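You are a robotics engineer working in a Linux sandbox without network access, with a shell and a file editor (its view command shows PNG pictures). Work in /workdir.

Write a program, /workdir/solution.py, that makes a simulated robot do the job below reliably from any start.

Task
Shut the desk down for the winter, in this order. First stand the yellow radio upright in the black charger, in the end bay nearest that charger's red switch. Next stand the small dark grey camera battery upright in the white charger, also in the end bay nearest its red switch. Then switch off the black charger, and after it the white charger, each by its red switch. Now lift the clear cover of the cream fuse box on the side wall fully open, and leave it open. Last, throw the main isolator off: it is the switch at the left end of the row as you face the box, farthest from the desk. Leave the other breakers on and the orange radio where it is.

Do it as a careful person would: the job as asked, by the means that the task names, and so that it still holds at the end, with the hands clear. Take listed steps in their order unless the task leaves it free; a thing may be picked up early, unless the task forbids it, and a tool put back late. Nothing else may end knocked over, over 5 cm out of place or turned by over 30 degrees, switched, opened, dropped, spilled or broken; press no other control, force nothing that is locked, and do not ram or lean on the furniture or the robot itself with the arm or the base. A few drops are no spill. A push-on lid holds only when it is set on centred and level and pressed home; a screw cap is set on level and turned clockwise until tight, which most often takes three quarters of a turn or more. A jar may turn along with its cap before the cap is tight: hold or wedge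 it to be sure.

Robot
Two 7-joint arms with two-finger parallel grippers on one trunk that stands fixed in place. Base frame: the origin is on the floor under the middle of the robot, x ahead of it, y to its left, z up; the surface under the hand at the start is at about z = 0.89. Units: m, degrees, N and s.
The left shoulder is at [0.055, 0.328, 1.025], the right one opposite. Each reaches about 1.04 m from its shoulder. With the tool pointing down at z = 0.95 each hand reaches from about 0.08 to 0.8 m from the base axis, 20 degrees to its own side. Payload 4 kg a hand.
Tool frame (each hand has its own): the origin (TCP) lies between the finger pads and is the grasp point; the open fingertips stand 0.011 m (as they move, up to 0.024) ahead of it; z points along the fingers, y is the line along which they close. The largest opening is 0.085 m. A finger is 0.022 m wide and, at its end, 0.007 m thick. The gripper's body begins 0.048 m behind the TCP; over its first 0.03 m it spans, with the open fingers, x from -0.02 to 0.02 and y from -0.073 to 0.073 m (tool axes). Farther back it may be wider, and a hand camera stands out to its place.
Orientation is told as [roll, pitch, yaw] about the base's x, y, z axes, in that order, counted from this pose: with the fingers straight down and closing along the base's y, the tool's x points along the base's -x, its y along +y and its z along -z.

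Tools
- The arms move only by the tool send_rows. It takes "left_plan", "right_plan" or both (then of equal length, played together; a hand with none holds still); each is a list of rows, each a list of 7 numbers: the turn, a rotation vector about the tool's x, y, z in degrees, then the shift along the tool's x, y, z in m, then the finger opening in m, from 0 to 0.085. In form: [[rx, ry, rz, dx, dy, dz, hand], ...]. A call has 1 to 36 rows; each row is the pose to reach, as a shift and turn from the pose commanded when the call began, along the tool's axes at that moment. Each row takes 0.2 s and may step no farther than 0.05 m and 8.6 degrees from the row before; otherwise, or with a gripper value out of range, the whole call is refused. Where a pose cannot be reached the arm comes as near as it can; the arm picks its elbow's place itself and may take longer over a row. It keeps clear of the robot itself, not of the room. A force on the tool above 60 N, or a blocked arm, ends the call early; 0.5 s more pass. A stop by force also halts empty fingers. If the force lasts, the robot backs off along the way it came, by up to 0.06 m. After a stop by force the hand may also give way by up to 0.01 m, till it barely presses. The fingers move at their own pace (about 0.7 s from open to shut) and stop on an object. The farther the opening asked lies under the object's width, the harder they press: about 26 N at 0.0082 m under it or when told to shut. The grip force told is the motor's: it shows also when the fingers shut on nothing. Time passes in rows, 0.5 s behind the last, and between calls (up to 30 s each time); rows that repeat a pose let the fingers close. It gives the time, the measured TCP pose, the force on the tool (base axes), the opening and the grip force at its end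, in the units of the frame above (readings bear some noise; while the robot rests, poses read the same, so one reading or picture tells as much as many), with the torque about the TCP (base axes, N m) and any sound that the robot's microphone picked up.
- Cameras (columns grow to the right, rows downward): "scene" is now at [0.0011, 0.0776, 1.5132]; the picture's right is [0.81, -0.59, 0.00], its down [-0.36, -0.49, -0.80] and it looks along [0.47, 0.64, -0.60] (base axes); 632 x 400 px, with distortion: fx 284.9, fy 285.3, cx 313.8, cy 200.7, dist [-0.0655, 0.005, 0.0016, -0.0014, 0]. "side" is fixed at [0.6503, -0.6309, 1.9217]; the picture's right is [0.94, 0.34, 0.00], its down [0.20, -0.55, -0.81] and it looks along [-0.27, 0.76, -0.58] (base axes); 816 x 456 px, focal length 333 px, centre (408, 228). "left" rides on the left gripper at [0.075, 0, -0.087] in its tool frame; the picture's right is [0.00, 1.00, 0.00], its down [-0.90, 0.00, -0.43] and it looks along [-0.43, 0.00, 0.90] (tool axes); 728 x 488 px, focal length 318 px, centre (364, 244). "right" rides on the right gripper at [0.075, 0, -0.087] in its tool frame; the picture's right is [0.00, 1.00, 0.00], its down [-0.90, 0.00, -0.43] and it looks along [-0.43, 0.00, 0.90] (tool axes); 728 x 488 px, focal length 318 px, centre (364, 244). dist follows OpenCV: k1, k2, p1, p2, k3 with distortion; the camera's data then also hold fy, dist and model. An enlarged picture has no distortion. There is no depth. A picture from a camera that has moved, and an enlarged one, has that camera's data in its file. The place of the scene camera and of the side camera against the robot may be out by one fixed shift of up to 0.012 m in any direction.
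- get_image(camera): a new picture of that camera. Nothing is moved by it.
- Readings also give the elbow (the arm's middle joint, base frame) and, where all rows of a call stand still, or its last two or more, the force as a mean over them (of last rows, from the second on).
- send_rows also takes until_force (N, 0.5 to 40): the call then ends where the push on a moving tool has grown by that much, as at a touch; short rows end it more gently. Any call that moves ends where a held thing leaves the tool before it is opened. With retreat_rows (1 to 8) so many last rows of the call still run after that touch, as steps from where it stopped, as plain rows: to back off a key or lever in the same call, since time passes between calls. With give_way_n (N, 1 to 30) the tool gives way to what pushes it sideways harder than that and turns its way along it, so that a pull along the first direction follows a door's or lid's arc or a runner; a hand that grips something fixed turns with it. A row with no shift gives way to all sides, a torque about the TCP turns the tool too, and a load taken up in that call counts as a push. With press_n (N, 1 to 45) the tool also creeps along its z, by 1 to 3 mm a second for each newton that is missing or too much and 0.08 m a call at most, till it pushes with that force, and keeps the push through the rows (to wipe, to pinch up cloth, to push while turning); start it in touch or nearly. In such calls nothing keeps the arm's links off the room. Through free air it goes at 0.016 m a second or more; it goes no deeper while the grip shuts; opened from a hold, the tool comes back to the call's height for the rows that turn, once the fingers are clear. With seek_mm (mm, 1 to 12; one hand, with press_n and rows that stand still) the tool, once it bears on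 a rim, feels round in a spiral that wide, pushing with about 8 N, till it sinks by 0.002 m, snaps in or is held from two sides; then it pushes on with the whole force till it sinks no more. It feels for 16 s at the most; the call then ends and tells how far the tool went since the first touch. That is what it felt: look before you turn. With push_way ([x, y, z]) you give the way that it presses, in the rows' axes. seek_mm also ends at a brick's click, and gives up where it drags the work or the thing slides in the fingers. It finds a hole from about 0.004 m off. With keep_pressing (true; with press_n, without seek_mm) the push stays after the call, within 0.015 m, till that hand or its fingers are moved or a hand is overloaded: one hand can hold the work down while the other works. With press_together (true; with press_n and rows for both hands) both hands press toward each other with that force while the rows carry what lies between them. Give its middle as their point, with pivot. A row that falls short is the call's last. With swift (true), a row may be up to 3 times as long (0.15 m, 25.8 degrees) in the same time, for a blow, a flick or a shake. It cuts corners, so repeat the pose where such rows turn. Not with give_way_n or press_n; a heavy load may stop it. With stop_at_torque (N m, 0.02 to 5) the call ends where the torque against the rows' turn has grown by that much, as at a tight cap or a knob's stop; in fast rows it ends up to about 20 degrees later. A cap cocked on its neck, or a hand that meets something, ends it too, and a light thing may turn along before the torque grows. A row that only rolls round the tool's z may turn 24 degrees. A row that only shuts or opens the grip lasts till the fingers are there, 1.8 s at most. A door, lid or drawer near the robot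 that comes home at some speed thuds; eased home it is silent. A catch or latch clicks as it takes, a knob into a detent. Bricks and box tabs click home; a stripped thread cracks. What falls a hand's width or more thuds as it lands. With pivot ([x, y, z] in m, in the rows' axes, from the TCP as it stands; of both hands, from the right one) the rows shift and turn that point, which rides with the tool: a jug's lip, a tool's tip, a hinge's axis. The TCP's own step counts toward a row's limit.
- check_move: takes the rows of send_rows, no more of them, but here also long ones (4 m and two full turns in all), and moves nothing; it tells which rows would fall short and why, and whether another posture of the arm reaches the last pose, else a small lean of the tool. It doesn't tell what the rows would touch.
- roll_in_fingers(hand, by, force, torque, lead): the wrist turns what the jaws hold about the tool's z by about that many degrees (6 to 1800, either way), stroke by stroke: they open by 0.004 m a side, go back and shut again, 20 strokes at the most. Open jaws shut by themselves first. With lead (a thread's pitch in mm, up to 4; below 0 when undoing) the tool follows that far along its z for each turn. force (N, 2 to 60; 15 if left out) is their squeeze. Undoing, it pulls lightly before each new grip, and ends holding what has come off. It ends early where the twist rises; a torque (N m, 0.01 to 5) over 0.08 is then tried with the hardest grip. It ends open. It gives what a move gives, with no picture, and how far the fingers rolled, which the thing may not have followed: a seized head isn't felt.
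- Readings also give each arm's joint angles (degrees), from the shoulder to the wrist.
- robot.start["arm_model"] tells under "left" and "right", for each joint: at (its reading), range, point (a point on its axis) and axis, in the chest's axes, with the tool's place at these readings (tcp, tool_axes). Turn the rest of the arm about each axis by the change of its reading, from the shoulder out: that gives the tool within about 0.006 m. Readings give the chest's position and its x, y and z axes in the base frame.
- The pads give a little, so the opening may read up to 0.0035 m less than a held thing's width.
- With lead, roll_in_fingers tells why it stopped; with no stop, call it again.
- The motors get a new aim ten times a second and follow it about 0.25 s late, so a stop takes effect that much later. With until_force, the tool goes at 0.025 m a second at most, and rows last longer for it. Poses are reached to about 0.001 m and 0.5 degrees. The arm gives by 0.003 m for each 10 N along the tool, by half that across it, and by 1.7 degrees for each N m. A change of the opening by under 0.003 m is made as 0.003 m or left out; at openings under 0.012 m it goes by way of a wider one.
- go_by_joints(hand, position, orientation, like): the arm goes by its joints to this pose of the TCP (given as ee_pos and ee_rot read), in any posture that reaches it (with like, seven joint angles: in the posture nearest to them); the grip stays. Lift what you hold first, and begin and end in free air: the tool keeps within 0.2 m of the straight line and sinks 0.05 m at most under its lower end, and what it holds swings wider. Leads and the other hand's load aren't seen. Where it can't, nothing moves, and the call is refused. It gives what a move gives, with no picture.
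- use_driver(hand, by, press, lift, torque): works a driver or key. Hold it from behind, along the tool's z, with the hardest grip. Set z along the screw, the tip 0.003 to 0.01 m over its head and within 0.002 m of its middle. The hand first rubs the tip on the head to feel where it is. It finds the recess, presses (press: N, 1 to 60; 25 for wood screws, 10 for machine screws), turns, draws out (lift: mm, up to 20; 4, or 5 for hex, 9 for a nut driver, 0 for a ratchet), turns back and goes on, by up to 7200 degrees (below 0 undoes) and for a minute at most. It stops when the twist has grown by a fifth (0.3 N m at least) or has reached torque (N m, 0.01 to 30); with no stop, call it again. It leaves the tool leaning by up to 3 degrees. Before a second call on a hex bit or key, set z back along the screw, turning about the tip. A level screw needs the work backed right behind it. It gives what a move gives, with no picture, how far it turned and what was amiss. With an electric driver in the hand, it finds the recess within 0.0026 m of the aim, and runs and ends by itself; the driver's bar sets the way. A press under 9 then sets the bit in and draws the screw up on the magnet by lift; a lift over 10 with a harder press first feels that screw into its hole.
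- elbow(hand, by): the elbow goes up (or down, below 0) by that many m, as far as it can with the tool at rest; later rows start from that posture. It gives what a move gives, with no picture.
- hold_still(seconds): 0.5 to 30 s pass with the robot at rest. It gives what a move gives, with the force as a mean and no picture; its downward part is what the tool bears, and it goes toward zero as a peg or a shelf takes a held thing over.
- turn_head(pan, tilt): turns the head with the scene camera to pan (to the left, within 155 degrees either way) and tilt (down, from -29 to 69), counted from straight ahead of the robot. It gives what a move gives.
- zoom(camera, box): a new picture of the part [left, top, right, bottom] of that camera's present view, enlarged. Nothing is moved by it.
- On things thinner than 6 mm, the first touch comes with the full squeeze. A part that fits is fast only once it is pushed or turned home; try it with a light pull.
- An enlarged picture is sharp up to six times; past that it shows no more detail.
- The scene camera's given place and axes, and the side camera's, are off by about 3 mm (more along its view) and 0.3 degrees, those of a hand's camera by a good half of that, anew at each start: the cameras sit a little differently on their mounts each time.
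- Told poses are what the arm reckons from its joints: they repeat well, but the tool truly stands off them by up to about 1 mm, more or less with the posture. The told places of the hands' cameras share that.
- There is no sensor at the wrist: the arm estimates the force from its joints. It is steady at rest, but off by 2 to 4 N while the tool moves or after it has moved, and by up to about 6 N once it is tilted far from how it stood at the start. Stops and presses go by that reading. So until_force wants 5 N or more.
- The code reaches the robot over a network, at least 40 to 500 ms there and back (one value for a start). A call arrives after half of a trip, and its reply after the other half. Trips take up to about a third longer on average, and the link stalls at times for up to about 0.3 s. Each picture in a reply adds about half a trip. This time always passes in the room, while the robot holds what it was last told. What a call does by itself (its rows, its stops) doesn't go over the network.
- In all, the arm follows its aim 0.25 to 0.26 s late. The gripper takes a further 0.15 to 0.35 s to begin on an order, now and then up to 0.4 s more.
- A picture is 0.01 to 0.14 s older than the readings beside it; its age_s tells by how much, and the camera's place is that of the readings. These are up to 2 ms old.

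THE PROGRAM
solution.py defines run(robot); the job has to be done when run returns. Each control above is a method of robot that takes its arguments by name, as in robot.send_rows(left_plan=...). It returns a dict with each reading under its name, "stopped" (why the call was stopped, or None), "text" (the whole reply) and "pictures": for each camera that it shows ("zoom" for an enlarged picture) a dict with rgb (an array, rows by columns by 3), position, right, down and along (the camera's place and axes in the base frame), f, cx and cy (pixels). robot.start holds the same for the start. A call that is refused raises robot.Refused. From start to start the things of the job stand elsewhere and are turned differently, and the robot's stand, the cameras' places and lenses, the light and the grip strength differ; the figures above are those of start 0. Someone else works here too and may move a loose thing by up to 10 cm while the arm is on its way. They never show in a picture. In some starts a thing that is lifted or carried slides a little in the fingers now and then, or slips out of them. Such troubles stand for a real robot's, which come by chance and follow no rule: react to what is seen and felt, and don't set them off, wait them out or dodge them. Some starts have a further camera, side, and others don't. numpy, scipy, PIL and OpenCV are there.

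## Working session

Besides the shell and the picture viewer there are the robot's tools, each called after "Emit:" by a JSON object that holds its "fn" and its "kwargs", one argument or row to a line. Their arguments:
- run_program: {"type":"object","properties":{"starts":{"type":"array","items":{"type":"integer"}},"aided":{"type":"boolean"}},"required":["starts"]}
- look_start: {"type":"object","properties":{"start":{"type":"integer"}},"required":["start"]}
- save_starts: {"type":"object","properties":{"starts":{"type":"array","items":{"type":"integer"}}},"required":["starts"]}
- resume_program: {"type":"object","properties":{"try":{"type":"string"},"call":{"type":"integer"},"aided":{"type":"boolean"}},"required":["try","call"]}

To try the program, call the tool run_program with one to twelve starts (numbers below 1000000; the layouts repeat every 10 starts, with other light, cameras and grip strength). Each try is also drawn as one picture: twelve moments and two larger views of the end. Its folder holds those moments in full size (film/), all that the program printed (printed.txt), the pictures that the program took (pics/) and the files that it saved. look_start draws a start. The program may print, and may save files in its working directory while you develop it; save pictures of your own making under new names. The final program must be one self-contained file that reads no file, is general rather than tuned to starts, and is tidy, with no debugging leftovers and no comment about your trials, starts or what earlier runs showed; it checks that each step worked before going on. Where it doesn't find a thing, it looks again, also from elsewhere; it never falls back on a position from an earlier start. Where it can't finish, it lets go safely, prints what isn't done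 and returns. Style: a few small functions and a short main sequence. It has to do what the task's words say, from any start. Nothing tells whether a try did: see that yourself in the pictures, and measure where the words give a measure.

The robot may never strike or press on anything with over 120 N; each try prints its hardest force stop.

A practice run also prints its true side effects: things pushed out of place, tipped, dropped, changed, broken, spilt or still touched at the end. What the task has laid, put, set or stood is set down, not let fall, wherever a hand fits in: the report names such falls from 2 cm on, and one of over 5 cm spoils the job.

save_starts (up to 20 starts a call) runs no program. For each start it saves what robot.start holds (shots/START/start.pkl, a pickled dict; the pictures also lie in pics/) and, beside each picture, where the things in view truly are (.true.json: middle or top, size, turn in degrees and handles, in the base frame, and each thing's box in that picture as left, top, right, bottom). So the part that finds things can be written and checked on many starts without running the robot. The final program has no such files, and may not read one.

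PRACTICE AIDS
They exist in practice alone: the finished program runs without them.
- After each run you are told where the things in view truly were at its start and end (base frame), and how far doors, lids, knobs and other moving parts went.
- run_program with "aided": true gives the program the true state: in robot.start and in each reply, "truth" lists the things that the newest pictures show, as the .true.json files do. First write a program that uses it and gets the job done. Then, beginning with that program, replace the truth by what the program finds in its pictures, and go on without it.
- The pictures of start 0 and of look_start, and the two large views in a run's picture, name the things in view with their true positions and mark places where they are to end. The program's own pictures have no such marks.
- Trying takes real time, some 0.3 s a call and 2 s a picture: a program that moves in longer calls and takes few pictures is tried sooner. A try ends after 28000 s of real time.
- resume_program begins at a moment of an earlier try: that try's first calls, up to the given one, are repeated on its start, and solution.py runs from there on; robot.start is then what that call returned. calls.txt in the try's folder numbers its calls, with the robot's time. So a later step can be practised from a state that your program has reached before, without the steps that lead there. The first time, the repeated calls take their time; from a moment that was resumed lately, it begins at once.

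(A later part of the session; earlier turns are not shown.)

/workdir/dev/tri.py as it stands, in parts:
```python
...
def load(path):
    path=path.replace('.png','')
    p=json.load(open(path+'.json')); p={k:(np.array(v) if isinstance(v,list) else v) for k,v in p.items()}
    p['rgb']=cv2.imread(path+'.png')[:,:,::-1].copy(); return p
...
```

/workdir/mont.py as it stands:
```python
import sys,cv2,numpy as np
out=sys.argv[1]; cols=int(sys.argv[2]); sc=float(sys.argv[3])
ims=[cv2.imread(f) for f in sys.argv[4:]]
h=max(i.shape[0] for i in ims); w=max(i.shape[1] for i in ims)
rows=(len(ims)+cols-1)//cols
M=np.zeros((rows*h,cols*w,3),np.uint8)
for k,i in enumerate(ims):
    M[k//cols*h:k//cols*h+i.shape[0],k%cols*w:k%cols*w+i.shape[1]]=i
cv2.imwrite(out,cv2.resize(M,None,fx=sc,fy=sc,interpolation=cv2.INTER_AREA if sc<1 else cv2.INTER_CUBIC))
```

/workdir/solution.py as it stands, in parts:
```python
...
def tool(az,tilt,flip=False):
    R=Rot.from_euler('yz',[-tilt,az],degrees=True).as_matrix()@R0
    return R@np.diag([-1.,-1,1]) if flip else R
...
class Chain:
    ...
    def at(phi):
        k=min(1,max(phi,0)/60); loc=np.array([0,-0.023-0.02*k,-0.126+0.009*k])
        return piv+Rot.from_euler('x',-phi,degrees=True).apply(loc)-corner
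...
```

View /workdir/v/a.png

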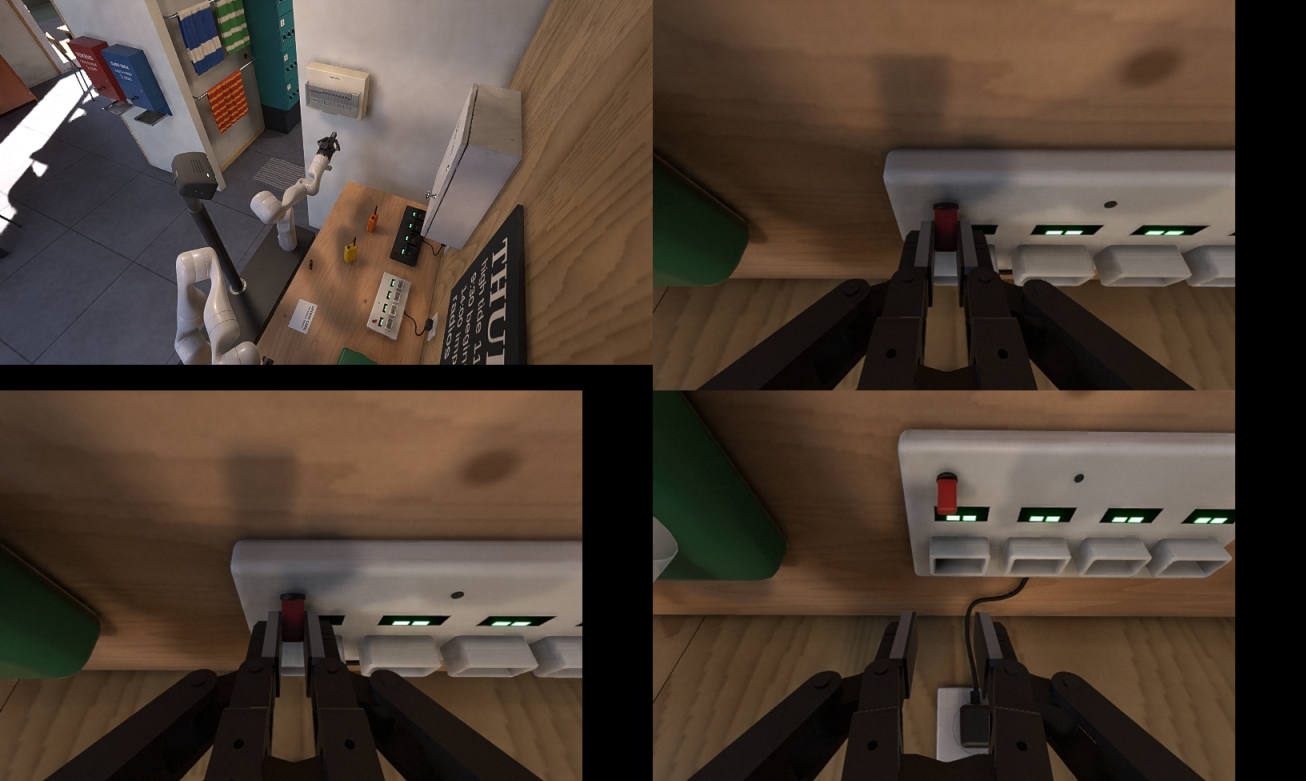

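```bash
mkdir -p /workdir/src; cd /workdir/src; cat > 1_geometry.py <<'EOF'
"""Shut the desk down: dock the radio and the battery, switch both chargers off,
open the fuse box and throw its main isolator.

Poses are 4x4 matrices in the base frame; lengths are in m, angles in degrees (joints in rad).
"""
from dataclasses import dataclass
from itertools import product

import cv2
import numpy as np
from scipy.ndimage import map_coordinates
from scipy.optimize import least_squares
from scipy.spatial.transform import Rotation

DESK = 0.89


class Trouble(Exception):
    """A step did not work."""


# ---------------------------------------------------------------- geometry

def shift(x=0.0, y=0.0, z=0.0):
    pose = np.eye(4)
    pose[:3, 3] = x, y, z
    return pose


def turn(axes, *angles):
    pose = np.eye(4)
    pose[:3, :3] = Rotation.from_euler(axes, [angles], degrees=True).as_matrix()[0]
    return pose


def aim(azimuth, tilt, roll=0):
    """Fingers swung from straight down by tilt towards azimuth; the camera hangs below them."""
    return turn("z", azimuth) @ turn("y", 180 - tilt) @ turn("z", roll)


def place(pose, points):
    """Points given in a pose's frame (or in each of many poses' frames), in the outer frame."""
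    origin = pose[..., :3, 3] if np.ndim(points) == 1 else pose[..., None, :3, 3]
    return np.asarray(points) @ pose[..., :3, :3].swapaxes(-1, -2) + origin


def difference(a, b):
    """The turn (rotation vector) and the shift from pose a to pose b, along a's axes."""
    step = np.linalg.inv(a) @ b
    return Rotation.from_matrix(step[:3, :3]).as_rotvec(degrees=True), step[:3, 3]


def apart(a, b):
    """The angle and the distance between two poses."""
    return tuple(np.linalg.norm(part) for part in difference(a, b))


def moved(pose, spin, slide):
    step = shift(*slide)
    step[:3, :3] = Rotation.from_rotvec(spin, degrees=True).as_matrix()
    return pose @ step


def through(poses, steps=8):
    """Poses at even steps along the straight lines that join the given ones."""
    path = [poses[0]]
    for a, b in zip(poses, poses[1:]):
        spin, slide = difference(a, b)
        path += [moved(a, spin * k / steps, slide * k / steps) for k in range(1, steps + 1)]
    return np.array(path)


def box(pose, xs, ys, zs):
    """A box given by its spans in a pose's frame, as (middle pose, half sizes)."""
    low, high = np.transpose([xs, ys, zs])
    return pose @ shift(*(low + high) / 2), (high - low) / 2


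def gap(centres, radii, boxes):
    """The least distance from each set of balls to the boxes."""
    least = np.ones(centres.shape[:-1])
    for pose, half in boxes:
        out = np.abs((centres - pose[:3, 3]) @ pose[:3, :3]) - half
        least = np.minimum(least, np.linalg.norm(out.clip(0), axis=-1))
    return (least - radii).min(-1)


EOF
cat > 2_arm.py <<'EOF'
# ---------------------------------------------------------------- the arms

CAMERA = shift(0.075, 0, -0.087)
LINK_BALLS = np.array([0.055, 0.055, 0.055, 0.078, 0.055, 0.055, 0.055, 0.068])


def tip(opening):
    """How far the fingertips stand ahead of the TCP."""
    return np.sqrt(0.057 ** 2 - (opening / 2 - 0.005) ** 2) - 0.033


def hand_balls(opening):
    """Rows of x, y, z and radius that wrap the gripper, its camera and the wrist."""
    y, z = opening / 2, tip(opening)
    half = [(x, y + 0.004, z - back, 0.006) for x in (-0.006, 0.006) for back in (0.005, 0.016, 0.03)]
    half += [(x, y + 0.014, z - 0.046, 0.014) for x in (-0.008, 0.008)]
    half += [(0, 0.03 + y * 0.6, -0.04, 0.022), (0, 0.046 + y * 0.25, -0.062, 0.024),
             (0, 0.02, -0.075, 0.028), (0.057, 0.03, -0.152, 0.026)]
    middle = [(0, 0, -back, 0.044) for back in (0.105, 0.14, 0.18, 0.22)]
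    middle += [(0, 0, -0.265, 0.052), (0.085, 0, -0.097, 0.025), (0.055, 0, -0.105, 0.018)]
    return np.array(half + [(x, -y, z, r) for x, y, z, r in half] + middle)


def swept_gap(poses, balls, boxes):
    """How near balls that ride on the tool come to the boxes on the way through the poses."""
    return gap(place(through(poses, 12), balls[:, :3]), balls[:, 3], boxes).min()


class Arm:
    """One arm's kinematics (for many postures at once) and its moves."""

    def __init__(self, robot, readings, hand):
        self.robot, self.readings, self.hand, self.opening = robot, readings, hand, 0.085
        model = readings["arm_model"][hand]
        chest = shift(*readings["chest position"])
        chest[:3, :3] = np.transpose(readings["chest axes"])
        self.zero = np.radians(model["at"])
        self.low, self.high = np.radians(model["range"]).T
        self.points = place(chest, model["point"])
        self.axes = np.array([chest[:3, :3] @ axis / np.linalg.norm(axis) for axis in model["axis"]])
        self.tool = chest @ shift(*model["tcp"])
        self.tool[:3, :3] = chest[:3, :3] @ np.transpose(model["tool_axes"])

    def read(self, name):
        return self.readings[f"{self.hand}_{name}"]

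    @property
    def posture(self):
        return np.radians(self.read("joint angles"))

    @property
    def pose(self):
        return shift(*self.read("ee_pos")) @ turn("xyz", *self.read("ee_rot")) @ aim(0, 0)

    def forward(self, q):
        """Tool poses, joint points and joint axes."""
        chain, points, axes = np.tile(np.eye(4), (len(q), 1, 1)), [], []
        for point, axis, angle in zip(self.points, self.axes, (q - self.zero).T):
            points.append(place(chain, point))
            axes.append(chain[:, :3, :3] @ axis)
            chain[:, :3, :3] = chain[:, :3, :3] @ Rotation.from_rotvec(np.outer(angle, axis)).as_matrix()
            chain[:, :3, 3] = points[-1] - chain[:, :3, :3] @ point
        return chain @ self.tool, np.stack(points, 1), np.stack(axes, 1)

    def solve(self, q, goals, rounds):
        """The least joint moves from q towards the goals, and by how much they still miss."""
        for _ in range(rounds):
            tools, points, axes = self.forward(q)
            spin = Rotation.from_matrix(goals[:, :3, :3] @ tools[:, :3, :3].swapaxes(1, 2)).as_rotvec()
            miss = np.c_[goals[:, :3, 3] - tools[:, :3, 3], 0.3 * spin]
            rates = np.concatenate([np.cross(axes, tools[:, None, :3, 3] - points), 0.3 * axes], 2)
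            step = (rates @ np.linalg.solve(rates.swapaxes(1, 2) @ rates + 1e-4 * np.eye(6), miss[..., None]))[..., 0]
            q = np.clip(q + step / np.maximum(1, 2 * np.abs(step).max(1, keepdims=True)), self.low, self.high)
        return q, np.linalg.norm(miss, axis=1)

    def balls(self, q):
        """Centres of the balls that wrap the links, and of those that wrap the hand."""
        tools, points, _ = self.forward(q)
        shoulder, elbow, wrist = points[:, 1], points[:, 3], points[:, 5]
        links = [shoulder + (elbow - shoulder) * k for k in (0.4, 0.6, 0.8, 1)]
        links += [elbow + (wrist - elbow) * k for k in (0.25, 0.5, 0.75, 1)]
        return np.stack(links, 1), place(tools, hand_balls(self.opening)[:, :3])

    def clearance(self, q, boxes, with_hand=True):
        links, hand = self.balls(q)
        radii = hand_balls(self.opening)[:, 3]
        own = (np.linalg.norm(hand[:, :, None] - links[:, None, :3], axis=-1) - radii[:, None] - 0.06).min((1, 2))
        least = np.minimum(own, gap(links, LINK_BALLS, boxes))
        return np.minimum(least, gap(hand, radii, boxes)) if with_hand else least

    def strain(self, q, paths, boxes):
        """The cost of following each path from each posture: infinite where it cannot be done."""
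        cost, alive = np.zeros(len(q)), np.arange(len(q))
        for goals in paths.swapaxes(0, 1):
            last = q
            q, miss = self.solve(q, goals[alive], 3)
            slack = np.minimum(q - self.low, self.high - q).min(1)
            room = self.clearance(q, boxes, with_hand=False)
            now = 2 * np.exp(-slack / 0.15) + 2 * np.exp(-room.clip(0) / 0.03) + np.abs(q - last).max(1)
            good = (miss < 0.002) & (slack > 0.09) & (room > 0.005)
            cost[alive] = np.where(good, np.maximum(cost[alive], now), np.inf)
            q, alive = q[good], alive[good]
            if not len(alive):
                break
        return cost

    def route(self, goal, boxes, rng):
        """Postures that lead to the goal without touching anything."""
        ends = np.array([self.posture, goal])
        needed = min(0.03, self.clearance(ends, boxes).min() - 0.005)
        for spread in np.linspace(0, 1.6, 17):
            vias = ends.mean(0) + spread * rng.normal(size=(60, 1, 7)) + 0.5 * spread * rng.normal(size=(60, 2, 7))
            vias = np.clip(vias + np.outer([-1, 1], ends[1] - ends[0]) / 6, self.low + 0.2, self.high - 0.2)
            routes = [np.array([ends[0], *via, ends[1]]) for via in vias] if spread else [ends]
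            for route in sorted(routes, key=lambda r: np.abs(np.diff(r, axis=0)).sum()):
                legs = [np.linspace(a, b, 2 + int(np.abs(b - a).max() / 0.06)) for a, b in zip(route, route[1:])]
                if self.clearance(np.concatenate(legs), boxes).min() > needed:
                    return route
        raise Trouble(f"no free way for the {self.hand} arm")

    def travel(self, route):
        """Go through the postures by the joints, in stages short enough to be taken straight."""
        for a, b in zip(route, route[1:]):
            for q in np.linspace(a, b, 2 + int(np.abs(b - a).max() / 0.7))[1:]:
                pose = self.forward(q[None])[0][0]
                angles = Rotation.from_matrix((pose @ aim(0, 0))[:3, :3]).as_euler("xyz", degrees=True)
                try:
                    self.readings.update(self.robot.go_by_joints(
                        hand=self.hand, position=pose[:3, 3].tolist(), orientation=angles.tolist(),
                        like=np.degrees(q).tolist()))
                except self.robot.Refused as refusal:
                    raise Trouble(f"the {self.hand} arm refused a move: {refusal}") from None
                if self.readings["stopped"]:
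                    raise Trouble(self.readings["stopped"])

    def send(self, poses, pace=0.025, **limits):
        """Move through the poses along straight lines; tells why it stopped early, if it did."""
        path = [self.pose]
        for pose in poses:
            angle, distance = apart(path[-1], pose)
            path += list(through([path[-1], pose], 1 + int(max(distance / pace, angle / 5)))[1:])
        for first in range(0, len(path) - 1, 36):
            rows = [[*np.concatenate(difference(path[first], pose)).tolist(), self.opening]
                    for pose in path[first + 1:first + 37]]
            self.readings.update(self.robot.send_rows(**{f"{self.hand}_plan": rows}, **limits))
            if self.readings["stopped"]:
                break
        return self.readings["stopped"]

    def move(self, *poses, **limits):
        """Move through the poses and make sure of having arrived."""
        stopped = self.send(poses, **limits)
        angle, distance = apart(self.pose, poses[-1])
        if stopped or distance > 0.006 or angle > 3:
            raise Trouble(stopped or f"the {self.hand} hand fell {distance:.3f} m short")

    def grip(self, opening):
        """Set the fingers and tell how far apart they come to rest."""
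        if abs(opening - self.opening) > 0.001:
            self.opening = float(opening)
            self.readings.update(self.robot.send_rows(**{f"{self.hand}_plan": [[0] * 6 + [self.opening]] * 6}))
        return self.read("gripper_width")


class Cell:
    """The robot with both its arms, and the boxes around what they must not touch."""

    def __init__(self, robot):
        self.robot, self.readings, self.rng = robot, dict(robot.start), np.random.default_rng(0)
        self.arms = [Arm(robot, self.readings, hand) for hand in ("left", "right")]
        base = np.eye(4)
        self.things = {"desk": [box(base, (-2, 2), (-2, 2), (0, DESK))],
                       "robot": [box(base, (-0.1, -0.01), (-0.045, 0.045), (0, 1.5)),
                                 box(base, (-0.17, 0.06), (-0.115, 0.115), (1.44, 1.7))]
                       + [box(shift(*arm.points[0]), (-0.05, 0.05), (-0.05, 0.05), (-0.5, 0.18)) for arm in self.arms]}

    def boxes(self, *left_out):
        return [one for name, some in self.things.items() if name not in left_out for one in some]

    def around(self, arm):
        """Everything an arm has to avoid, the other arm included."""
        other = self.arms[arm is self.arms[0]]
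        links, hand = other.balls(other.posture[None])
        centres = [*links[0], *hand[0, [0, 11, -3, -5, -7]]]
        return self.boxes() + [(shift(*centre), np.full(3, 0.07)) for centre in centres]

    def choose(self, options):
        """Of the (cost, poses, note) options, the best that an arm can follow: (arm, posture, poses, note)."""
        options = sorted(options, key=lambda option: option[0])
        best = (np.inf,)
        for arm in self.arms:
            paths = [(k, through(poses)) for k, (_, poses, _) in enumerate(options)]
            paths = [(k, path) for k, path in paths
                     if np.linalg.norm(place(path, [0, 0, -0.3095]) - arm.points[1], axis=1).max() < 0.735][:24]
            if not paths:
                continue
            which = np.repeat([k for k, _ in paths], 60)
            paths = np.repeat([path for _, path in paths], 60, axis=0)
            seeds = self.rng.uniform(arm.low, arm.high, (len(which), 7))
            seeds[::60] = arm.posture
            q, _ = arm.solve(seeds, paths[:, 0], 30)
            cost = arm.strain(q, paths, self.around(arm)) + 0.08 * np.abs(q - arm.posture).sum(1)
            cost += [options[k][0] for k in which]
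            if cost.min() < best[0]:
                best = (cost.min(), arm, q[cost.argmin()], *options[which[cost.argmin()]][1:])
        if len(best) == 1:
            raise Trouble("out of reach")
        return best[1:]

    def begin(self, options, opening):
        """Choose among the options and take that arm to the first pose: (arm, poses, note)."""
        arm, posture, poses, note = self.choose(options)
        arm.grip(opening)
        arm.travel(arm.route(posture, self.around(arm), self.rng))
        return arm, poses, note


EOF
cat > t_phys.py <<'EOF'
def show(a,tag=''): print(tag,a.read('ee_pos'),'F',a.read('contact_force'),a.readings['stopped'],[l for l in a.readings['text'].split('\n') if 'sound' in l or 'hear' in l])
def tr(c,name,cam='side'):
    r=c.robot.get_image(camera=cam); print('   ',[(t['name'],t.get('now'),t.get('pivot')) for t in r['truth'] if name in t['name'] and 'now' in t])
def run(robot):
    c=Cell(robot); I=np.eye(4)
    c.things['room']=[box(I,(0.8,2),(-2,2),(0,3)),box(I,(0.66,2),(-2,2),(1.23,3)),box(I,(0.2,2),(-2,2),(0,1.08)),box(I,(-0.2,2),(0.81,2),(0,3))]
    F=shift(0.1,0.863,1.473)@turn('z',90)
    def hook(phi,R):
        k=min(1,max(phi,0)/60); p=place(turn('y',phi),[-0.023-0.02*k,0,-0.126+0.009*k])
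        return F@shift(*p)@R@shift(0.011,0,-0.024)
    opts=[]
    for az,t in product((0,-20,20,-40,40),(100,110,120,130)):
        R=aim(az,t); opts.append((abs(az)/40+abs(t-120)/20,[shift(0,-0.06,-0.02)@hook(0,R),shift(0,0,-0.02)@hook(0,R),hook(0,R),hook(50,R),hook(105,R)],(az,t)))
    a,poses,note=c.begin(opts,0.0); R=aim(*note); print(note,a.read('joint angles'))
    a.move(poses[0]); a.move(poses[1],until_force=10); robot.get_image(camera=a.hand)
    for phi in(0,10,20,30,40,50,60):
        a.send([hook(phi,R)],until_force=20); show(a,phi); tr(c,'cover')
    a.send([shift(z=-0.01)@a.pose]); robot.hold_still(seconds=1); tr(c,'cover')
    for phi in(60,70,80,90):
        a.send([hook(phi,R)],until_force=20); show(a,phi); tr(c,'cover')
    a.send([hook(100,R),hook(110,R)],pace=0.003,until_force=8); show(a,'end'); print(hook(100,R)[:3,3]); tr(c,'cover')
    a.move(shift(0,-0.02,-0.08)@a.pose); robot.hold_still(seconds=2); tr(c,'cover'); robot.get_image(camera=a.hand)
    R=aim(0,100); at=lambda x,z:F@shift(x,0.117,z)@R@shift(-0.011,0,-0.024)
    a.move(at(-0.14,-0.05)); robot.get_image(camera=a.hand)
    a.move(at(-0.06,-0.026),at(-0.022,-0.026),until_force=10); robot.get_image(camera=a.hand)
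    for z in(-0.037,-0.043,-0.049,-0.055,-0.061):
        a.send([at(-0.022,z)],pace=0.003,until_force=25); show(a,z); tr(c,'main',a.hand)
    a.move(at(-0.14,-0.05)); robot.get_image(camera=a.hand)
    robot.turn_head(pan=85,tilt=5); robot.zoom(camera='scene',box=[200,130,430,270])
    c.things['room'].append(box(I,(-0.06,0.26),(0.72,2),(1.47,1.6)))
    for piv,t in(((0.634,0.066,0.912),10),((0.634,0.42,0.912),40)):
        R=aim(0,t); at=lambda x,z:shift(*piv)@shift(x,0,z)@R@shift(-0.011,0,-0.024)
        x0,z0=(0.019,0.013) if t==10 else (0.021,0.016)
        c.things['room'][2]=box(I,(0.2,2),(-2,2),(0,1.0)); c.things['o']=[box(I,(0.4,0.52),(0.27,0.56),(0,1.08))]
        a,poses,_=c.begin([(0,[at(x0-0.05,0.22),at(x0,0.05),at(x0,z0)],0)],0.0); a.move(poses[1]); a.move(poses[2],until_force=8); tr(c,'switch',a.hand)
        for k in range(1,9):
            a.send([at(x0-0.003*k,z0+(0 if t==10 else min(0.004,0.001*k)))],pace=0.001,until_force=20); show(a,k); tr(c,'switch',a.hand)
        a.move(shift(z=0.08)@a.pose); tr(c,'switch',a.hand); a.move(poses[0])
EOF
cat > /workdir/build.sh <<'EOF'
#!/bin/bash
cd /workdir/src; cat [0-9]_*.py "$@" > ../solution.py
EOF
chmod +x /workdir/build.sh; /workdir/build.sh t_phys.py; cd /workdir; python3 -c "
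import solution as s,pickle,numpy as np
class R: start=pickle.load(open('shots/0/start.pkl','rb'))
c=s.Cell(R); a=c.arms[0]; print(a.pose,a.forward(a.posture[None])[0][0]); print(s.aim(30,40)); print(a.clearance(a.posture[None],c.around(a)))
import sys; sys.path.append('dev'); from base import tool; print(tool(30,40))"
```

```text
[[-9.99998477e-01  3.04617110e-06  1.74532571e-03  3.73700000e-01]
 [-2.13529321e-19  9.99998477e-01 -1.74532837e-03  3.35700000e-01]
 [-1.74532837e-03 -1.74532571e-03 -9.99996954e-01  1.12960000e+00]
 [ 0.00000000e+00  0.00000000e+00  0.00000000e+00  1.00000000e+00]] [[-1.00000058e+00 -4.06407162e-04 -2.04191055e-04  3.73261198e-01]
 [-4.05083933e-04  9.99999070e-01 -1.63306491e-03  3.34998868e-01]
 [ 2.04492773e-04 -1.63254097e-03 -9.99999656e-01  1.12943186e+00]
 [ 0.00000000e+00  0.00000000e+00  0.00000000e+00  1.00000000e+00]]
[[-0.66341395 -0.5         0.5566704   0.        ]
 [-0.38302222  0.8660254   0.3213938   0.        ]
 [-0.64278761  0.         -0.76604444  0.        ]
 [ 0.          0.          0.          1.        ]]
[0.02872983]
[[-6.63413948e-01 -5.00000000e-01  5.56670399e-01]
 [-3.83022222e-01  8.66025404e-01  3.21393805e-01]
 [-6.42787610e-01 -2.77555756e-17 -7.66044443e-01]]
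```

Emit:
{"fn": "run_program", "kwargs": {
  "starts": [20],
  "aided": true
}}

```text
start 20: the program crashed; ended at 13 s after 6 calls; force stops 0; side effects: none; picture: runs/006_start20/film.png
truly, at the start (base frame, m): beach radio middle [0.435, 0.308, 0.982], turned -131.0 degrees; radio charger slot four top [0.698, 0.443, 0.915], turned -90.0 degrees; camera battery middle [0.278, 0.19, 0.911], turned 109.0 degrees; camera battery charger slot four top [0.698, 0.077, 0.915], turned -90.0 degrees; radio charger switch middle [0.639, 0.42, 0.922], turned to 50.0 degrees (shut 0.0, open 50.0); camera battery charger switch middle [0.639, 0.066, 0.922], turned to 50.0 degrees (shut 0.0, open 50.0); fuse box cover middle [0.1, 0.825, 1.407], turned to -0.0 degrees (shut 0.0, open 100.0); fuse box main breaker middle [-0.016, 0.841, 1.431], turned to 28.0 degrees (shut -28.0, open 28.0); rubber stamp middle [0.388, -0.25, 0.929], turned -90.0 degrees; small pot for sun cream middle [0.488, -0.38, 0.923], turned 61.0 degrees; beach radio middle [0.478, 0.52, 0.982], turned -95.0 degrees; lantern crank middle [0.628, -0.194, 1.061], turned to 0.0 degrees (shut 0.0, open 360.0); brass token middle [0.412, -0.52, 0.895], turned -91.0 degrees; brass token middle [0.449, -0.52, 0.895], turned -88.0 degrees; brass token middle [0.485, -0.52, 0.895], turned -94.0 degrees; brass token middle [0.413, -0.556, 0.895], turned -89.0 degrees
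truly, at the end (base frame, m): beach radio middle [0.435, 0.308, 0.982], turned -131.0 degrees; radio charger slot four top [0.698, 0.443, 0.915], turned -90.0 degrees; camera battery middle [0.278, 0.19, 0.911], turned 109.0 degrees; camera battery charger slot four top [0.698, 0.077, 0.915], turned -90.0 degrees; radio charger switch middle [0.639, 0.42, 0.922], turned to 50.0 degrees (shut 0.0, open 50.0); camera battery charger switch middle [0.639, 0.066, 0.922], turned to 50.0 degrees (shut 0.0, open 50.0); fuse box cover middle [0.1, 0.825, 1.407], turned to -0.0 degrees (shut 0.0, open 100.0); fuse box main breaker middle [-0.016, 0.841, 1.431], turned to 28.0 degrees (shut -28.0, open 28.0); rubber stamp middle [0.388, -0.25, 0.929], turned -90.0 degrees; small pot for sun cream middle [0.488, -0.38, 0.923], turned 61.0 degrees; lantern crank middle [0.628, -0.194, 1.061], turned to 0.0 degrees (shut 0.0, open 360.0); brass token middle [0.412, -0.52, 0.895], turned -91.0 degrees; brass token middle [0.449, -0.52, 0.895], turned -88.0 degrees; brass token middle [0.485, -0.52, 0.895], turned -94.0 degrees; brass token middle [0.413, -0.556, 0.895], turned -89.0 degrees; brass token middle [0.449, -0.556, 0.895], turned -87.0 degrees
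truly, parts that move: radio charger switch turns from 0 (shut) to 50 (open) degrees: 50 at the start, 50 to 50 on the way, 50 at the end; camera battery charger switch turns from 0 (shut) to 50 (open) degrees: 50 at the start, 50 to 50 on the way, 50 at the end; fuse box cover turns from 0 (shut) to 100 (open) degrees: -0 at the start, -0 to -0 on the way, -0 at the end; fuse box main breaker turns from -28 (shut) to 28 (open) degrees: 28 at the start, 28 to 28 on the way, 28 at the end; lantern crank turns from 0 (shut) to 360 (open) degrees: 0 at the start, 0 to 0 on the way, 0 at the end
Traceback (most recent call last):
  File "solution.py", line 318, in run
    a,poses,note=c.begin(opts,0.0); R=aim(*note); print(note,a.read('joint angles'))
                 ~~~~~~~^^^^^^^^^^
  File "solution.py", line 301, in begin
    arm.travel(arm.route(posture, self.around(arm), self.rng))
    ~~~~~~~~~~^^^^^^^^^^^^^^^^^^^^^^^^^^^^^^^^^^^^^^^^^^^^^^^^
  File "solution.py", line 219, in travel
    raise Trouble(f"the {self.hand} arm refused a move: {refusal}") from None
<run_path>.Trouble: the left arm refused a move: it found no way there; nothing moved
```

```bash
cd /workdir; D=$(ls -d runs/* | tail -1); head -c 4200 $D/printed.txt | cut -c1-200; grep go_by $D/calls.txt
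```

```text
Traceback (most recent call last):
  File "solution.py", line 318, in run
    a,poses,note=c.begin(opts,0.0); R=aim(*note); print(note,a.read('joint angles'))
                 ~~~~~~~^^^^^^^^^^
  File "solution.py", line 301, in begin
    arm.travel(arm.route(posture, self.around(arm), self.rng))
    ~~~~~~~~~~^^^^^^^^^^^^^^^^^^^^^^^^^^^^^^^^^^^^^^^^^^^^^^^^
  File "solution.py", line 219, in travel
    raise Trouble(f"the {self.hand} arm refused a move: {refusal}") from None
<run_path>.Trouble: the left arm refused a move: it found no way there; nothing moved
2 6.3 s go_by_joints
3 8.6 s go_by_joints
4 10.6 s go_by_joints
5 12.8 s go_by_joints
```

```bash
cd /workdir/src; cat > t_gbj.py <<'EOF'
def run(robot):
    c=Cell(robot); I=np.eye(4)
    c.things['room']=[box(I,(0.8,2),(-2,2),(0,3)),box(I,(0.66,2),(-2,2),(1.23,3)),box(I,(0.2,2),(-2,2),(0,1.10)),box(I,(-2,2),(0.78,2),(0,3)),box(I,(-2,-0.45),(-2,2),(0,3))]
    a=c.arms[0]; rng=np.random.default_rng(1); n=0
    np.set_printoptions(precision=0,suppress=True,linewidth=200)
    while n<70:
        q0=a.posture; q=np.clip(q0+rng.uniform(-0.7,0.7,7)+[0,0,0,0.1,0,0,0],a.low+0.09,a.high-0.09)
        if a.clearance(np.linspace(q0,q,12),c.around(a)).min()<min(0.02,a.clearance(q0[None],c.around(a))[0]-0.002): continue
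        n+=1; t=a.readings['clock']
        try: a.travel([q0,q]); e=np.degrees(np.abs(a.posture-q).max()); msg=f'ok err {e:.0f} t {a.readings["clock"]-t:.1f}'
        except Trouble as x: msg='REFUSED '+str(x)[28:]
        P=a.forward(np.linspace(q0,q,12))[0][:,:3,3]
        print(np.degrees(q),msg,'clear %.3f'%a.clearance(np.linspace(q0,q,12),c.around(a)).min(),'sink %.3f'%(min(P[0,2],P[-1,2])-P[:,2].min()),'z %.2f'%P[-1,2], np.degrees(a.posture) if 'ok' in msg and e>6 else '')
EOF
/workdir/build.sh t_gbj.py
```

```text
(no output)
```

Emit:
{"fn": "run_program", "kwargs": {
  "starts": [20],
  "aided": true
}}

```text
start 20: the program ran to its end; ended at 170 s after 72 calls; force stops 0; side effects: none; picture: runs/007_start20/film.png
truly, at the start (base frame, m): beach radio middle [0.435, 0.308, 0.982], turned -131.0 degrees; radio charger slot four top [0.698, 0.443, 0.915], turned -90.0 degrees; camera battery middle [0.278, 0.19, 0.911], turned 109.0 degrees; camera battery charger slot four top [0.698, 0.077, 0.915], turned -90.0 degrees; radio charger switch middle [0.639, 0.42, 0.922], turned to 50.0 degrees (shut 0.0, open 50.0); camera battery charger switch middle [0.639, 0.066, 0.922], turned to 50.0 degrees (shut 0.0, open 50.0); fuse box cover middle [0.1, 0.825, 1.407], turned to -0.0 degrees (shut 0.0, open 100.0); fuse box main breaker middle [-0.016, 0.841, 1.431], turned to 28.0 degrees (shut -28.0, open 28.0); rubber stamp middle [0.388, -0.25, 0.929], turned -90.0 degrees; small pot for sun cream middle [0.488, -0.38, 0.923], turned 61.0 degrees; beach radio middle [0.478, 0.52, 0.982], turned -95.0 degrees; lantern crank middle [0.628, -0.194, 1.061], turned to 0.0 degrees (shut 0.0, open 360.0); brass token middle [0.412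, -0.52, 0.895], turned -91.0 degrees; brass token middle [0.449, -0.52, 0.895], turned -88.0 degrees; brass token middle [0.485, -0.52, 0.895], turned -94.0 degrees; brass token middle [0.413, -0.556, 0.895], turned -89.0 degrees
truly, at the end (base frame, m): beach radio middle [0.435, 0.308, 0.982], turned -131.0 degrees; radio charger slot four top [0.698, 0.443, 0.915], turned -90.0 degrees; camera battery middle [0.278, 0.19, 0.911], turned 109.0 degrees; camera battery charger slot four top [0.698, 0.077, 0.915], turned -90.0 degrees; radio charger switch middle [0.639, 0.42, 0.922], turned to 50.0 degrees (shut 0.0, open 50.0); camera battery charger switch middle [0.639, 0.066, 0.922], turned to 50.0 degrees (shut 0.0, open 50.0); fuse box cover middle [0.1, 0.825, 1.407], turned to -0.0 degrees (shut 0.0, open 100.0); fuse box main breaker middle [-0.016, 0.841, 1.431], turned to 28.0 degrees (shut -28.0, open 28.0); rubber stamp middle [0.388, -0.25, 0.929], turned -90.0 degrees; small pot for sun cream middle [0.488, -0.38, 0.923], turned 61.0 degrees; lantern crank middle [0.628, -0.194, 1.061], turned to 0.0 degrees (shut 0.0, open 360.0); brass token middle [0.412, -0.52, 0.895], turned -91.0 degrees; brass token middle [0.449, -0.52, 0.895], turned -88.0 degrees; brass token middle [0.485, -0.52, 0.895], turned -94.0 degrees; brass token middle [0.413, -0.556, 0.895], turned -89.0 degrees; brass token middle [0.449, -0.556, 0.895], turned -87.0 degrees
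truly, parts that move: radio charger switch turns from 0 (shut) to 50 (open) degrees: 50 at the start, 50 to 50 on the way, 50 at the end; camera battery charger switch turns from 0 (shut) to 50 (open) degrees: 50 at the start, 50 to 50 on the way, 50 at the end; fuse box cover turns from 0 (shut) to 100 (open) degrees: -0 at the start, -0 to -0 on the way, -0 at the end; fuse box main breaker turns from -28 (shut) to 28 (open) degrees: 28 at the start, 28 to 28 on the way, 28 at the end; lantern crank turns from 0 (shut) to 360 (open) degrees: 0 at the start, 0 to 0 on the way, 0 at the end; fuse box oven breaker turns from -28 (shut) to 28 (open) degrees: 28 at the start, 28 to 28 on the way, 28 at the end; first aid cabinet door turns from 0 (shut) to 105 (open) degrees: 0 at the start, 0 to 0 on the way, 0 at the end; fuse box lights breaker turns from -28 (shut) to 28 (open) degrees: 28 at the start, 28 to 28 on the way, 28 at the end
8.  -43.] ok err 5 t 1.9 clear 0.034 sink 0.000 z 1.10 
[  -9.  -11. -140.  128.  -64.  112.  -24.] ok err 4 t 2.4 clear 0.028 sink 0.008 z 1.17 
[  23.  -40. -107.  128.  -82.  100.   16.] ok err 0 t 2.8 clear 0.035 sink 0.000 z 0.97 
[  38.  -11. -116.  140.  -62.   66.  -13.] ok err 3 t 2.5 clear 0.035 sink 0.000 z 0.96 
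[  60.    4. -139.  140.  -38.   54.  -25.] ok err 5 t 2.0 clear 0.042 sink 0.000 z 0.96 
[  33.    0. -166.  140.  -28.   60.  -60.] ok err 22 t 2.6 clear 0.025 sink 0.000 z 0.94 [  55.   -0. -145.  139.  -29.   60.  -59.]
[  64.   20. -170.  140.   -3.   36.  -26.] ok err 2 t 2.5 clear 0.026 sink 0.003 z 0.98 
[  89.   11. -140.  130.  -14.   11.    9.] ok err 1 t 2.5 clear 0.038 sink 0.000 z 1.07 
[  53.  -21. -138.  115.  -30.   31.   36.] ok err 0 t 2.6 clear 0.021 sink 0.000 z 0.93 
[  57.   -8. -169.   91.    8.   57.   63.] ok err 6 t 2.8 clear 0.020 sink 0.000 z 1.11 
[  47.   21. -170.   68.  -33.   68.   43.] ok err 1 t 2.8 clear 0.019 sink 0.000 z 1.54 
[  18.   -2. -170.  105.  -45.   65.   40.] ok err 11 t 2.4 clear 0.051 sink 0.000 z 1.13 [  29.   -2. -159.  105.  -46.   65.   41.]
[  15.   21. -170.   88.  -20.   75.   42.] ok err 3 t 2.1 clear 0.051 sink 0.000 z 1.31 
[  43.   -8. -170.  121.  -22.   82.    9.] ok err 4 t 2.5 clear 0.051 sink 0.000 z 0.99 
[  29.   28. -153.  116.  -21.  105.   33.] ok err 2 t 2.4 clear 0.043 sink 0.000 z 1.15 
[  69.   45. -148.  119.  -23.  112.   10.] ok err 1 t 2.5 clear 0.032 sink 0.000 z 1.17 
[  85.   44. -134.  140.  -44.  105.   -7.] ok err 2 t 1.8 clear 0.032 sink 0.000 z 1.20 
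[  45.   27. -114.  118.  -55.  112.  -18.] ok err 10 t 2.4 clear 0.036 sink 0.000 z 1.31 [  52.   34. -116.  118.  -54.  102.  -24.]
[  61.   15. -146.   87.  -90.   81.  -20.] ok err 2 t 2.6 clear 0.032 sink 0.000 z 1.58 
[  62.  -10. -117.  123.  -85.   99.   -5.] ok err 1 t 2.4 clear 0.056 sink 0.000 z 1.21 
[  77.   16. -107.  135.  -61.  112.   29.] ok err 5 t 2.5 clear 0.037 sink 0.000 z 1.27 
[106.  15. -85. 120. -29.  89.  65.] ok err 1 t 2.7 clear 0.010 sink 0.000 z 1.09 
[ 90.  -3. -98. 124. -53.  70.  95.] ok err 3 t 2.3 clear 0.032 sink 0.000 z 1.05 
[ 60.  17. -94. 133. -60.  83.  60.] ok err 0 t 2.6 clear 0.055 sink 0.000 z 1.17 
[ 52.  37. -92. 140. -31.  55.  28.] ok err 1 t 2.5 clear 0.027 sink 0.000 z 1.04 
[  73.   13. -124.  116.    3.   79.    5.] ok err 0 t 2.5 clear 0.026 sink 0.013 z 1.03 
[  34.   24. -138.  100.  -21.   76.   -7.] ok err 1 t 2.5 clear 0.031 sink 0.000 z 1.23
```

```bash
cd /workdir; D=$(ls -d runs/* | tail -1); head -c 4200 $D/printed.txt | cut -c1-200
```

```text
[-134.   23.  -82.   65.   -5.  112. -148.] ok err 3 t 2.6 clear 0.018 sink 0.000 z 1.25 
[-101.  -13.  -83.   67.  -38.  112. -122.] ok err 1 t 2.5 clear 0.021 sink 0.000 z 1.27 
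[ -75.    3.  -60.   48.  -14.   87. -156.] ok err 2 t 2.5 clear 0.042 sink 0.000 z 1.43 
[ -58.   30.  -80.   31.   -1.  111. -119.] ok err 6 t 2.8 clear 0.043 sink 0.000 z 1.39 [ -58.   29.  -74.   31.   -6.  112. -117.]
[ -31.   -6.  -48.   10.  -16.   97. -102.] ok err 1 t 2.3 clear 0.044 sink 0.000 z 1.68 
[-41.  11. -35.  10.  13. 108. -77.] ok err 8 t 2.4 clear 0.059 sink 0.000 z 1.54 [-40.  11. -26.  11.   6. 107. -76.]
[ -52.   14.  -51.   57.  -15.   87. -110.] ok err 4 t 3.6 clear 0.057 sink 0.000 z 1.32 
[-82. -10. -64.  47. -32.  94. -71.] ok err 2 t 2.9 clear 0.057 sink 0.000 z 1.45 
[-58.  14. -44.  61.   4. 109. -72.] ok err 1 t 2.5 clear 0.057 sink 0.000 z 1.23 
[-93.  13. -68.  37.   4. 112. -89.] ok err 5 t 2.4 clear 0.057 sink 0.000 z 1.39 
[-69.  14. -91.  80.  -6.  96. -60.] ok err 2 t 3.7 clear 0.057 sink 0.000 z 1.20 
[-100.   31. -114.   77.  -30.  112.  -66.] ok err 0 t 2.2 clear 0.044 sink 0.000 z 1.34 
[-63.  41. -99.  85. -45. 104. -30.] ok err 1 t 2.6 clear 0.037 sink 0.000 z 1.37 
[ -73.   38. -128.   68.  -41.   95.   -7.] ok err 0 t 2.1 clear 0.037 sink 0.000 z 1.51 
[ -78.   53. -155.   64.  -79.   62.  -29.] ok err 18 t 3.7 clear 0.039 sink 0.000 z 1.78 [ -90.   48. -142.   64.  -97.   76.  -30.]
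[ -60.   42. -170.  104.  -87.   45.  -61.] ok err 3 t 2.6 clear 0.036 sink 0.000 z 1.60 
[ -53.   47. -170.  104.  -80.   79.  -64.] ok err 2 t 2.6 clear 0.030 sink 0.000 z 1.51 
[ -24.   11. -170.  115.  -69.   57.  -72.] ok err 5 t 2.4 clear 0.026 sink 0.000 z 1.25 
[   1.  -19. -141.  140.  -95.   66.  -97.] ok err 4 t 2.1 clear 0.021 sink 0.000 z 0.99 
[ -14.   14. -136.  130. -121.   67. -107.] ok err 6 t 3.1 clear 0.026 sink 0.000 z 1.39 [  -8.   15. -132.  130. -122.   64. -105.]
[   2.   15. -170.  140. -158.   91.  -80.] ok err 7 t 3.4 clear 0.046 sink 0.000 z 1.49 [   8.   15. -165.  140. -158.   90.  -77.]
[  43.   28. -170.  140. -163.  100.  -87.] ok err 4 t 2.5 clear 0.043 sink 0.000 z 1.58 
[  60.    5. -170.  140. -168.   69.  -47.] ok err 1 t 2.8 clear 0.022 sink 0.000 z 1.34 
[  52.   44. -170.  129. -143.   67.  -65.] REFUSED  it found no way there; nothing moved clear 0.021 sink 0.000 z 1.60 
[  44.   40. -132.  140. -170.   86.  -70.] ok err 42 t 3.9 clear 0.021 sink 0.000 z 1.53 [   2.   24. -142.  140. -166.   90. -107.]
[ -13.   27. -150.  134. -128.   64.  -98.] ok err 1 t 2.8 clear 0.021 sink 0.000 z 1.46 
[ -50.   -6. -170.  140. -110.   94. -135.] ok err 7 t 2.7 clear 0.041 sink 0.000 z 1.26 [ -44.   -6. -163.  139. -110.   95. -135.]
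[ -30.  -11. -170.  140. -125.   96. -154.] ok err 2 t 1.8 clear 0.029 sink 0.000 z 1.27 
[ -23.   -5. -170.  140. -121.   90. -122.] ok err 8 t 2.5 clear 0.029 sink 0.000 z 1.27 [ -16.   -5. -162.  140. -121.   90. -122.]
[  13.  -27. -170.  140. -148.  111. -137.] REFUSED  it found no way there; nothing moved clear 0.025 sink 0.000 z 1.24 
[ -33.   32. -170.  140.  -83.  111. -105.] REFUSED  it found no way there; nothing moved clear 0.036 sink 0.000 z 1.32 
[   2.   19. -170.  140.  -96.  112.  -89.] ok err 17 t 2.8 clear 0.036 sink 0.000 z 1.37 [  19.   20. -159.  140.  -96.  104.  -88.]
[ -14.    5. -170.  140. -108.   71.  -98.] ok err 7 t 3.3 clear 0.052 sink 0.000 z 1.22 [  -7.    5. -164.  140. -108.   71.  -98.]
[ -21.   22. -170.  140. -104.  102.  -79.] ok err 6 t 2.4 clear 0.049 sink 0.000 z 1.38 
[ -23.   21. -169.  140. -133.   93.  -75.] ok err 6 t 2.3 clear 0.049 sink 0.000 z 1.48 
[ -22.   29. -166.  139. -118.   77.  -65.] ok err 2 t 1.6 clear 0.043 sink 0.000 z 1.43 
[  -2.   -0. -170.  140.  -81.  112. -100.] ok err 5 t 2.7 clear 0.043 sink 0.000 z 1.26 
[  29.   35. -133.  140.  -67.  112.  -95.] REFUSED  it found no way there; nothing moved clear 0.028 sink 0.000 z 1.32 
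[  26.    0. -170.  113.  -48.  112. -127.] ok err 6 t 2.6 clear 0.062 sink 0.000 z 1.19 [  20.    0. -176.  113.  -48.  112. -127.]
[ -15.  -34. -170.  140.  -47.   82. -125.] ok err 6 t 2.4 clear 0.028 sink 0.000 z 0.97 [ -10.  -35. -164.  140.  -47.   85. -123.]
[ -33.
```

```bash
cd /workdir; grep -c REFUSED runs/007_start20/printed.txt; python3 - <<'EOF'
import solution as s,pickle,numpy as np,re,json,glob
np.set_printoptions(precision=3,suppress=True,linewidth=200)
class R: start=pickle.load(open('shots/0/start.pkl','rb'))
c=s.Cell(R); a=c.arms[0]
for l in open('runs/007_start20/printed.txt'):
    m=re.match(r'\[(.*?)\] (ok err (\d+)|REFUSED)',l)
    if m and (m[3] is None or int(m[3])>9):
        q=np.radians(np.array(m[1].split(),float))[None]; T,P,_=a.forward(q)
        links,hand=a.balls(q); r=s.hand_balls(.085)[:,3]
        print(m[1],m[2],'el',P[0,3],'wr',P[0,5],'tcp',T[0,:3,3],'own %.3f'%a.clearance(q,[])[0],['%.3f'%a.clearance(q,[b])[0] for b in c.things['robot'][:3]])
for f in ['runs/002_start0/pics/030_scene.json']+sorted(glob.glob('runs/004*/pics/*scene.json')):
    j=json.load(open(f)); print(j['position'],j['along'])
EOF
python3 mont.py v/a.png 1 1.5 runs/007_start20/film/05*.png
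```

```text
4
 -78.   53. -155.   64.  -79.   62.  -29. ok err 18 el [0.112 0.661 1.28 ] wr [0.214 0.592 1.57 ] tcp [0.011 0.494 1.782] own 0.269 ['0.269', '0.269', '0.042']
  52.   44. -170.  129. -143.   67.  -65. REFUSED el [0.254 0.111 1.328] wr [0.033 0.334 1.354] tcp [0.06  0.507 1.609] own 0.169 ['0.169', '0.113', '0.029']
  44.   40. -132.  140. -170.   86.  -70. ok err 42 el [0.263 0.156 1.35 ] wr [-0.027  0.233  1.256] tcp [-0.16   0.156  1.525] own 0.127 ['0.094', '0.023', '0.032']
  13.  -27. -170.  140. -148.  111. -137. REFUSED el [-0.123  0.391  1.399] wr [-0.197  0.378  1.094] tcp [-0.397  0.558  1.246] own 0.112 ['0.112', '0.112', '0.046']
 -33.   32. -170.  140.  -83.  111. -105. REFUSED el [0.236 0.466 1.382] wr [0.003 0.28  1.284] tcp [-0.099  0.571  1.312] own 0.082 ['0.082', '0.082', '0.039']
   2.   19. -170.  140.  -96.  112.  -89. ok err 17 el [0.196 0.343 1.423] wr [-0.072  0.324  1.261] tcp [-0.026  0.612  1.362] own 0.092 ['0.092', '0.092', '0.053']
  29.   35. -133.  140.  -67.  112.  -95. REFUSED el [0.275 0.229 1.372] wr [-0.017  0.227  1.257] tcp [0.076 0.516 1.319] own 0.045 ['0.045', '0.045', '0.040']
  33.    0. -166.  140.  -28.   60.  -60. ok err 22 el [0.068 0.346 1.446] wr [-0.121  0.418  1.205] tcp [-0.002  0.51   0.934] own 0.082 ['0.082', '0.082', '0.047']
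  18.   -2. -170.  105.  -45.   65.   40. ok err 11 el [0.05  0.352 1.445] wr [-0.247  0.4    1.354] tcp [-0.286  0.604  1.125] own 0.206 ['0.206', '0.159', '0.062']
  45.   27. -114.  118.  -55.  112.  -18. ok err 10 el [0.201 0.209 1.402] wr [-0.098  0.153  1.325] tcp [-0.033  0.455  1.308] own 0.106 ['0.040', '0.046', '0.045']
[-0.0468, 0.104, 1.5653] [0.0874, 0.9863, -0.1398]
[0.0006, 0.0798, 1.5164] [0.4727, 0.6666, -0.5763]
[0.0324, 0.0568, 1.5539] [0.8154, 0.5239, -0.246]
[0.037, -0.0219, 1.5112] [0.7639, -0.1804, -0.6196]
[0.0466, -0.0223, 1.5595] [0.9584, -0.2089, -0.1945]
[0.0466, -0.0223, 1.5595] [0.9584, -0.2089, -0.1945]
[0.0478, -0.0153, 1.5595] [0.9704, -0.1433, -0.1945]
```

View /workdir/v/a.png

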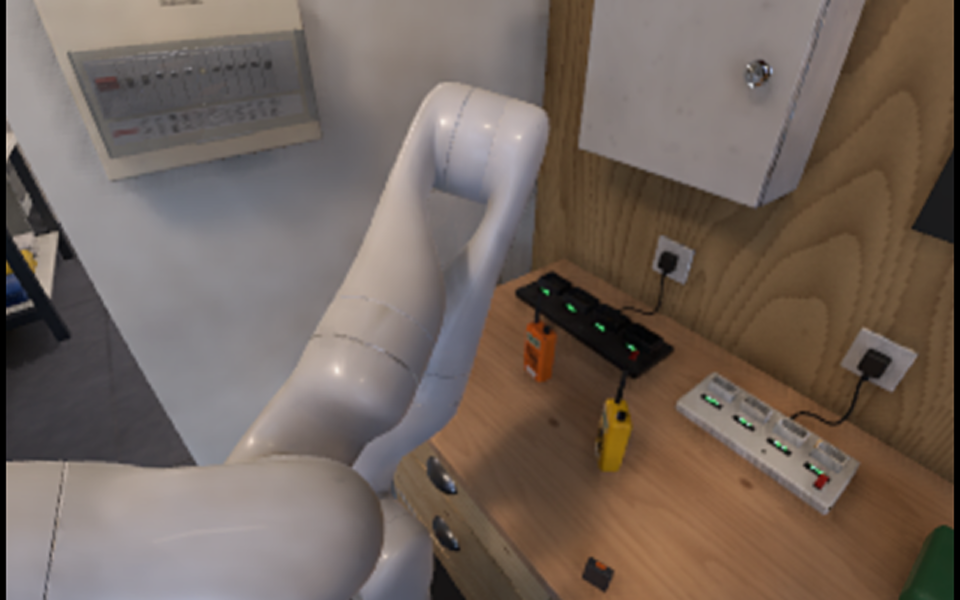

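```bash
cd /workdir; ./build.sh t_phys.py; python3 - <<'EOF'
import solution as s,pickle,numpy as np,time
np.set_printoptions(precision=3,suppress=True,linewidth=200)
class R:
    start=pickle.load(open('shots/10/start.pkl','rb'))
    def send_rows(**k): return {}
    class Refused(Exception): pass
    def go_by_joints(**k):
        print(np.round(k['like']),np.round(k['position'],3),np.round(k['orientation']), A.forward(np.radians([k['like']]))[1][0,5]); return {}
A=s.Cell(R).arms[0]
t=time.time()
try: s.run(R)
except Exception as e: print(e,time.time()-t)
EOF
```

```text
[ -89.  -14.  -74.   95.  -40.   62. -160.] [0.519 0.225 1.174] [-20. -31.   9.] [0.352 0.304 1.423]
[ -72.  -13.  -65.  101.  -65.   33. -164.] [0.599 0.186 1.282] [-58. -42.  48.] [0.331 0.28  1.405]
[ -58.  -12.  -65.  107.  -59.    8. -164.] [0.601 0.179 1.279] [-61. -53.  56.] [0.309 0.23  1.37 ]
[ -45.  -11.  -64.  114.  -54.  -17. -164.] [0.582 0.162 1.303] [-76. -65.  72.] [0.275 0.186 1.335]
[ -55.   -4.  -41.  126.  -55.  -53. -154.] [0.468 0.621 1.305] [-110.  -73.  164.] [0.29  0.37  1.275]
[ -64.    3.  -17.  138.  -56.  -90. -145.] [0.106 0.762 1.308] [-180.  -70.  -70.] [0.206 0.489 1.202]
(20, 110) [-106.5, -14.6, -83.4, 89.9, -14.6, 91.7, -157.1]
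the left hand fell 0.535 m short 1.2724218368530273
```

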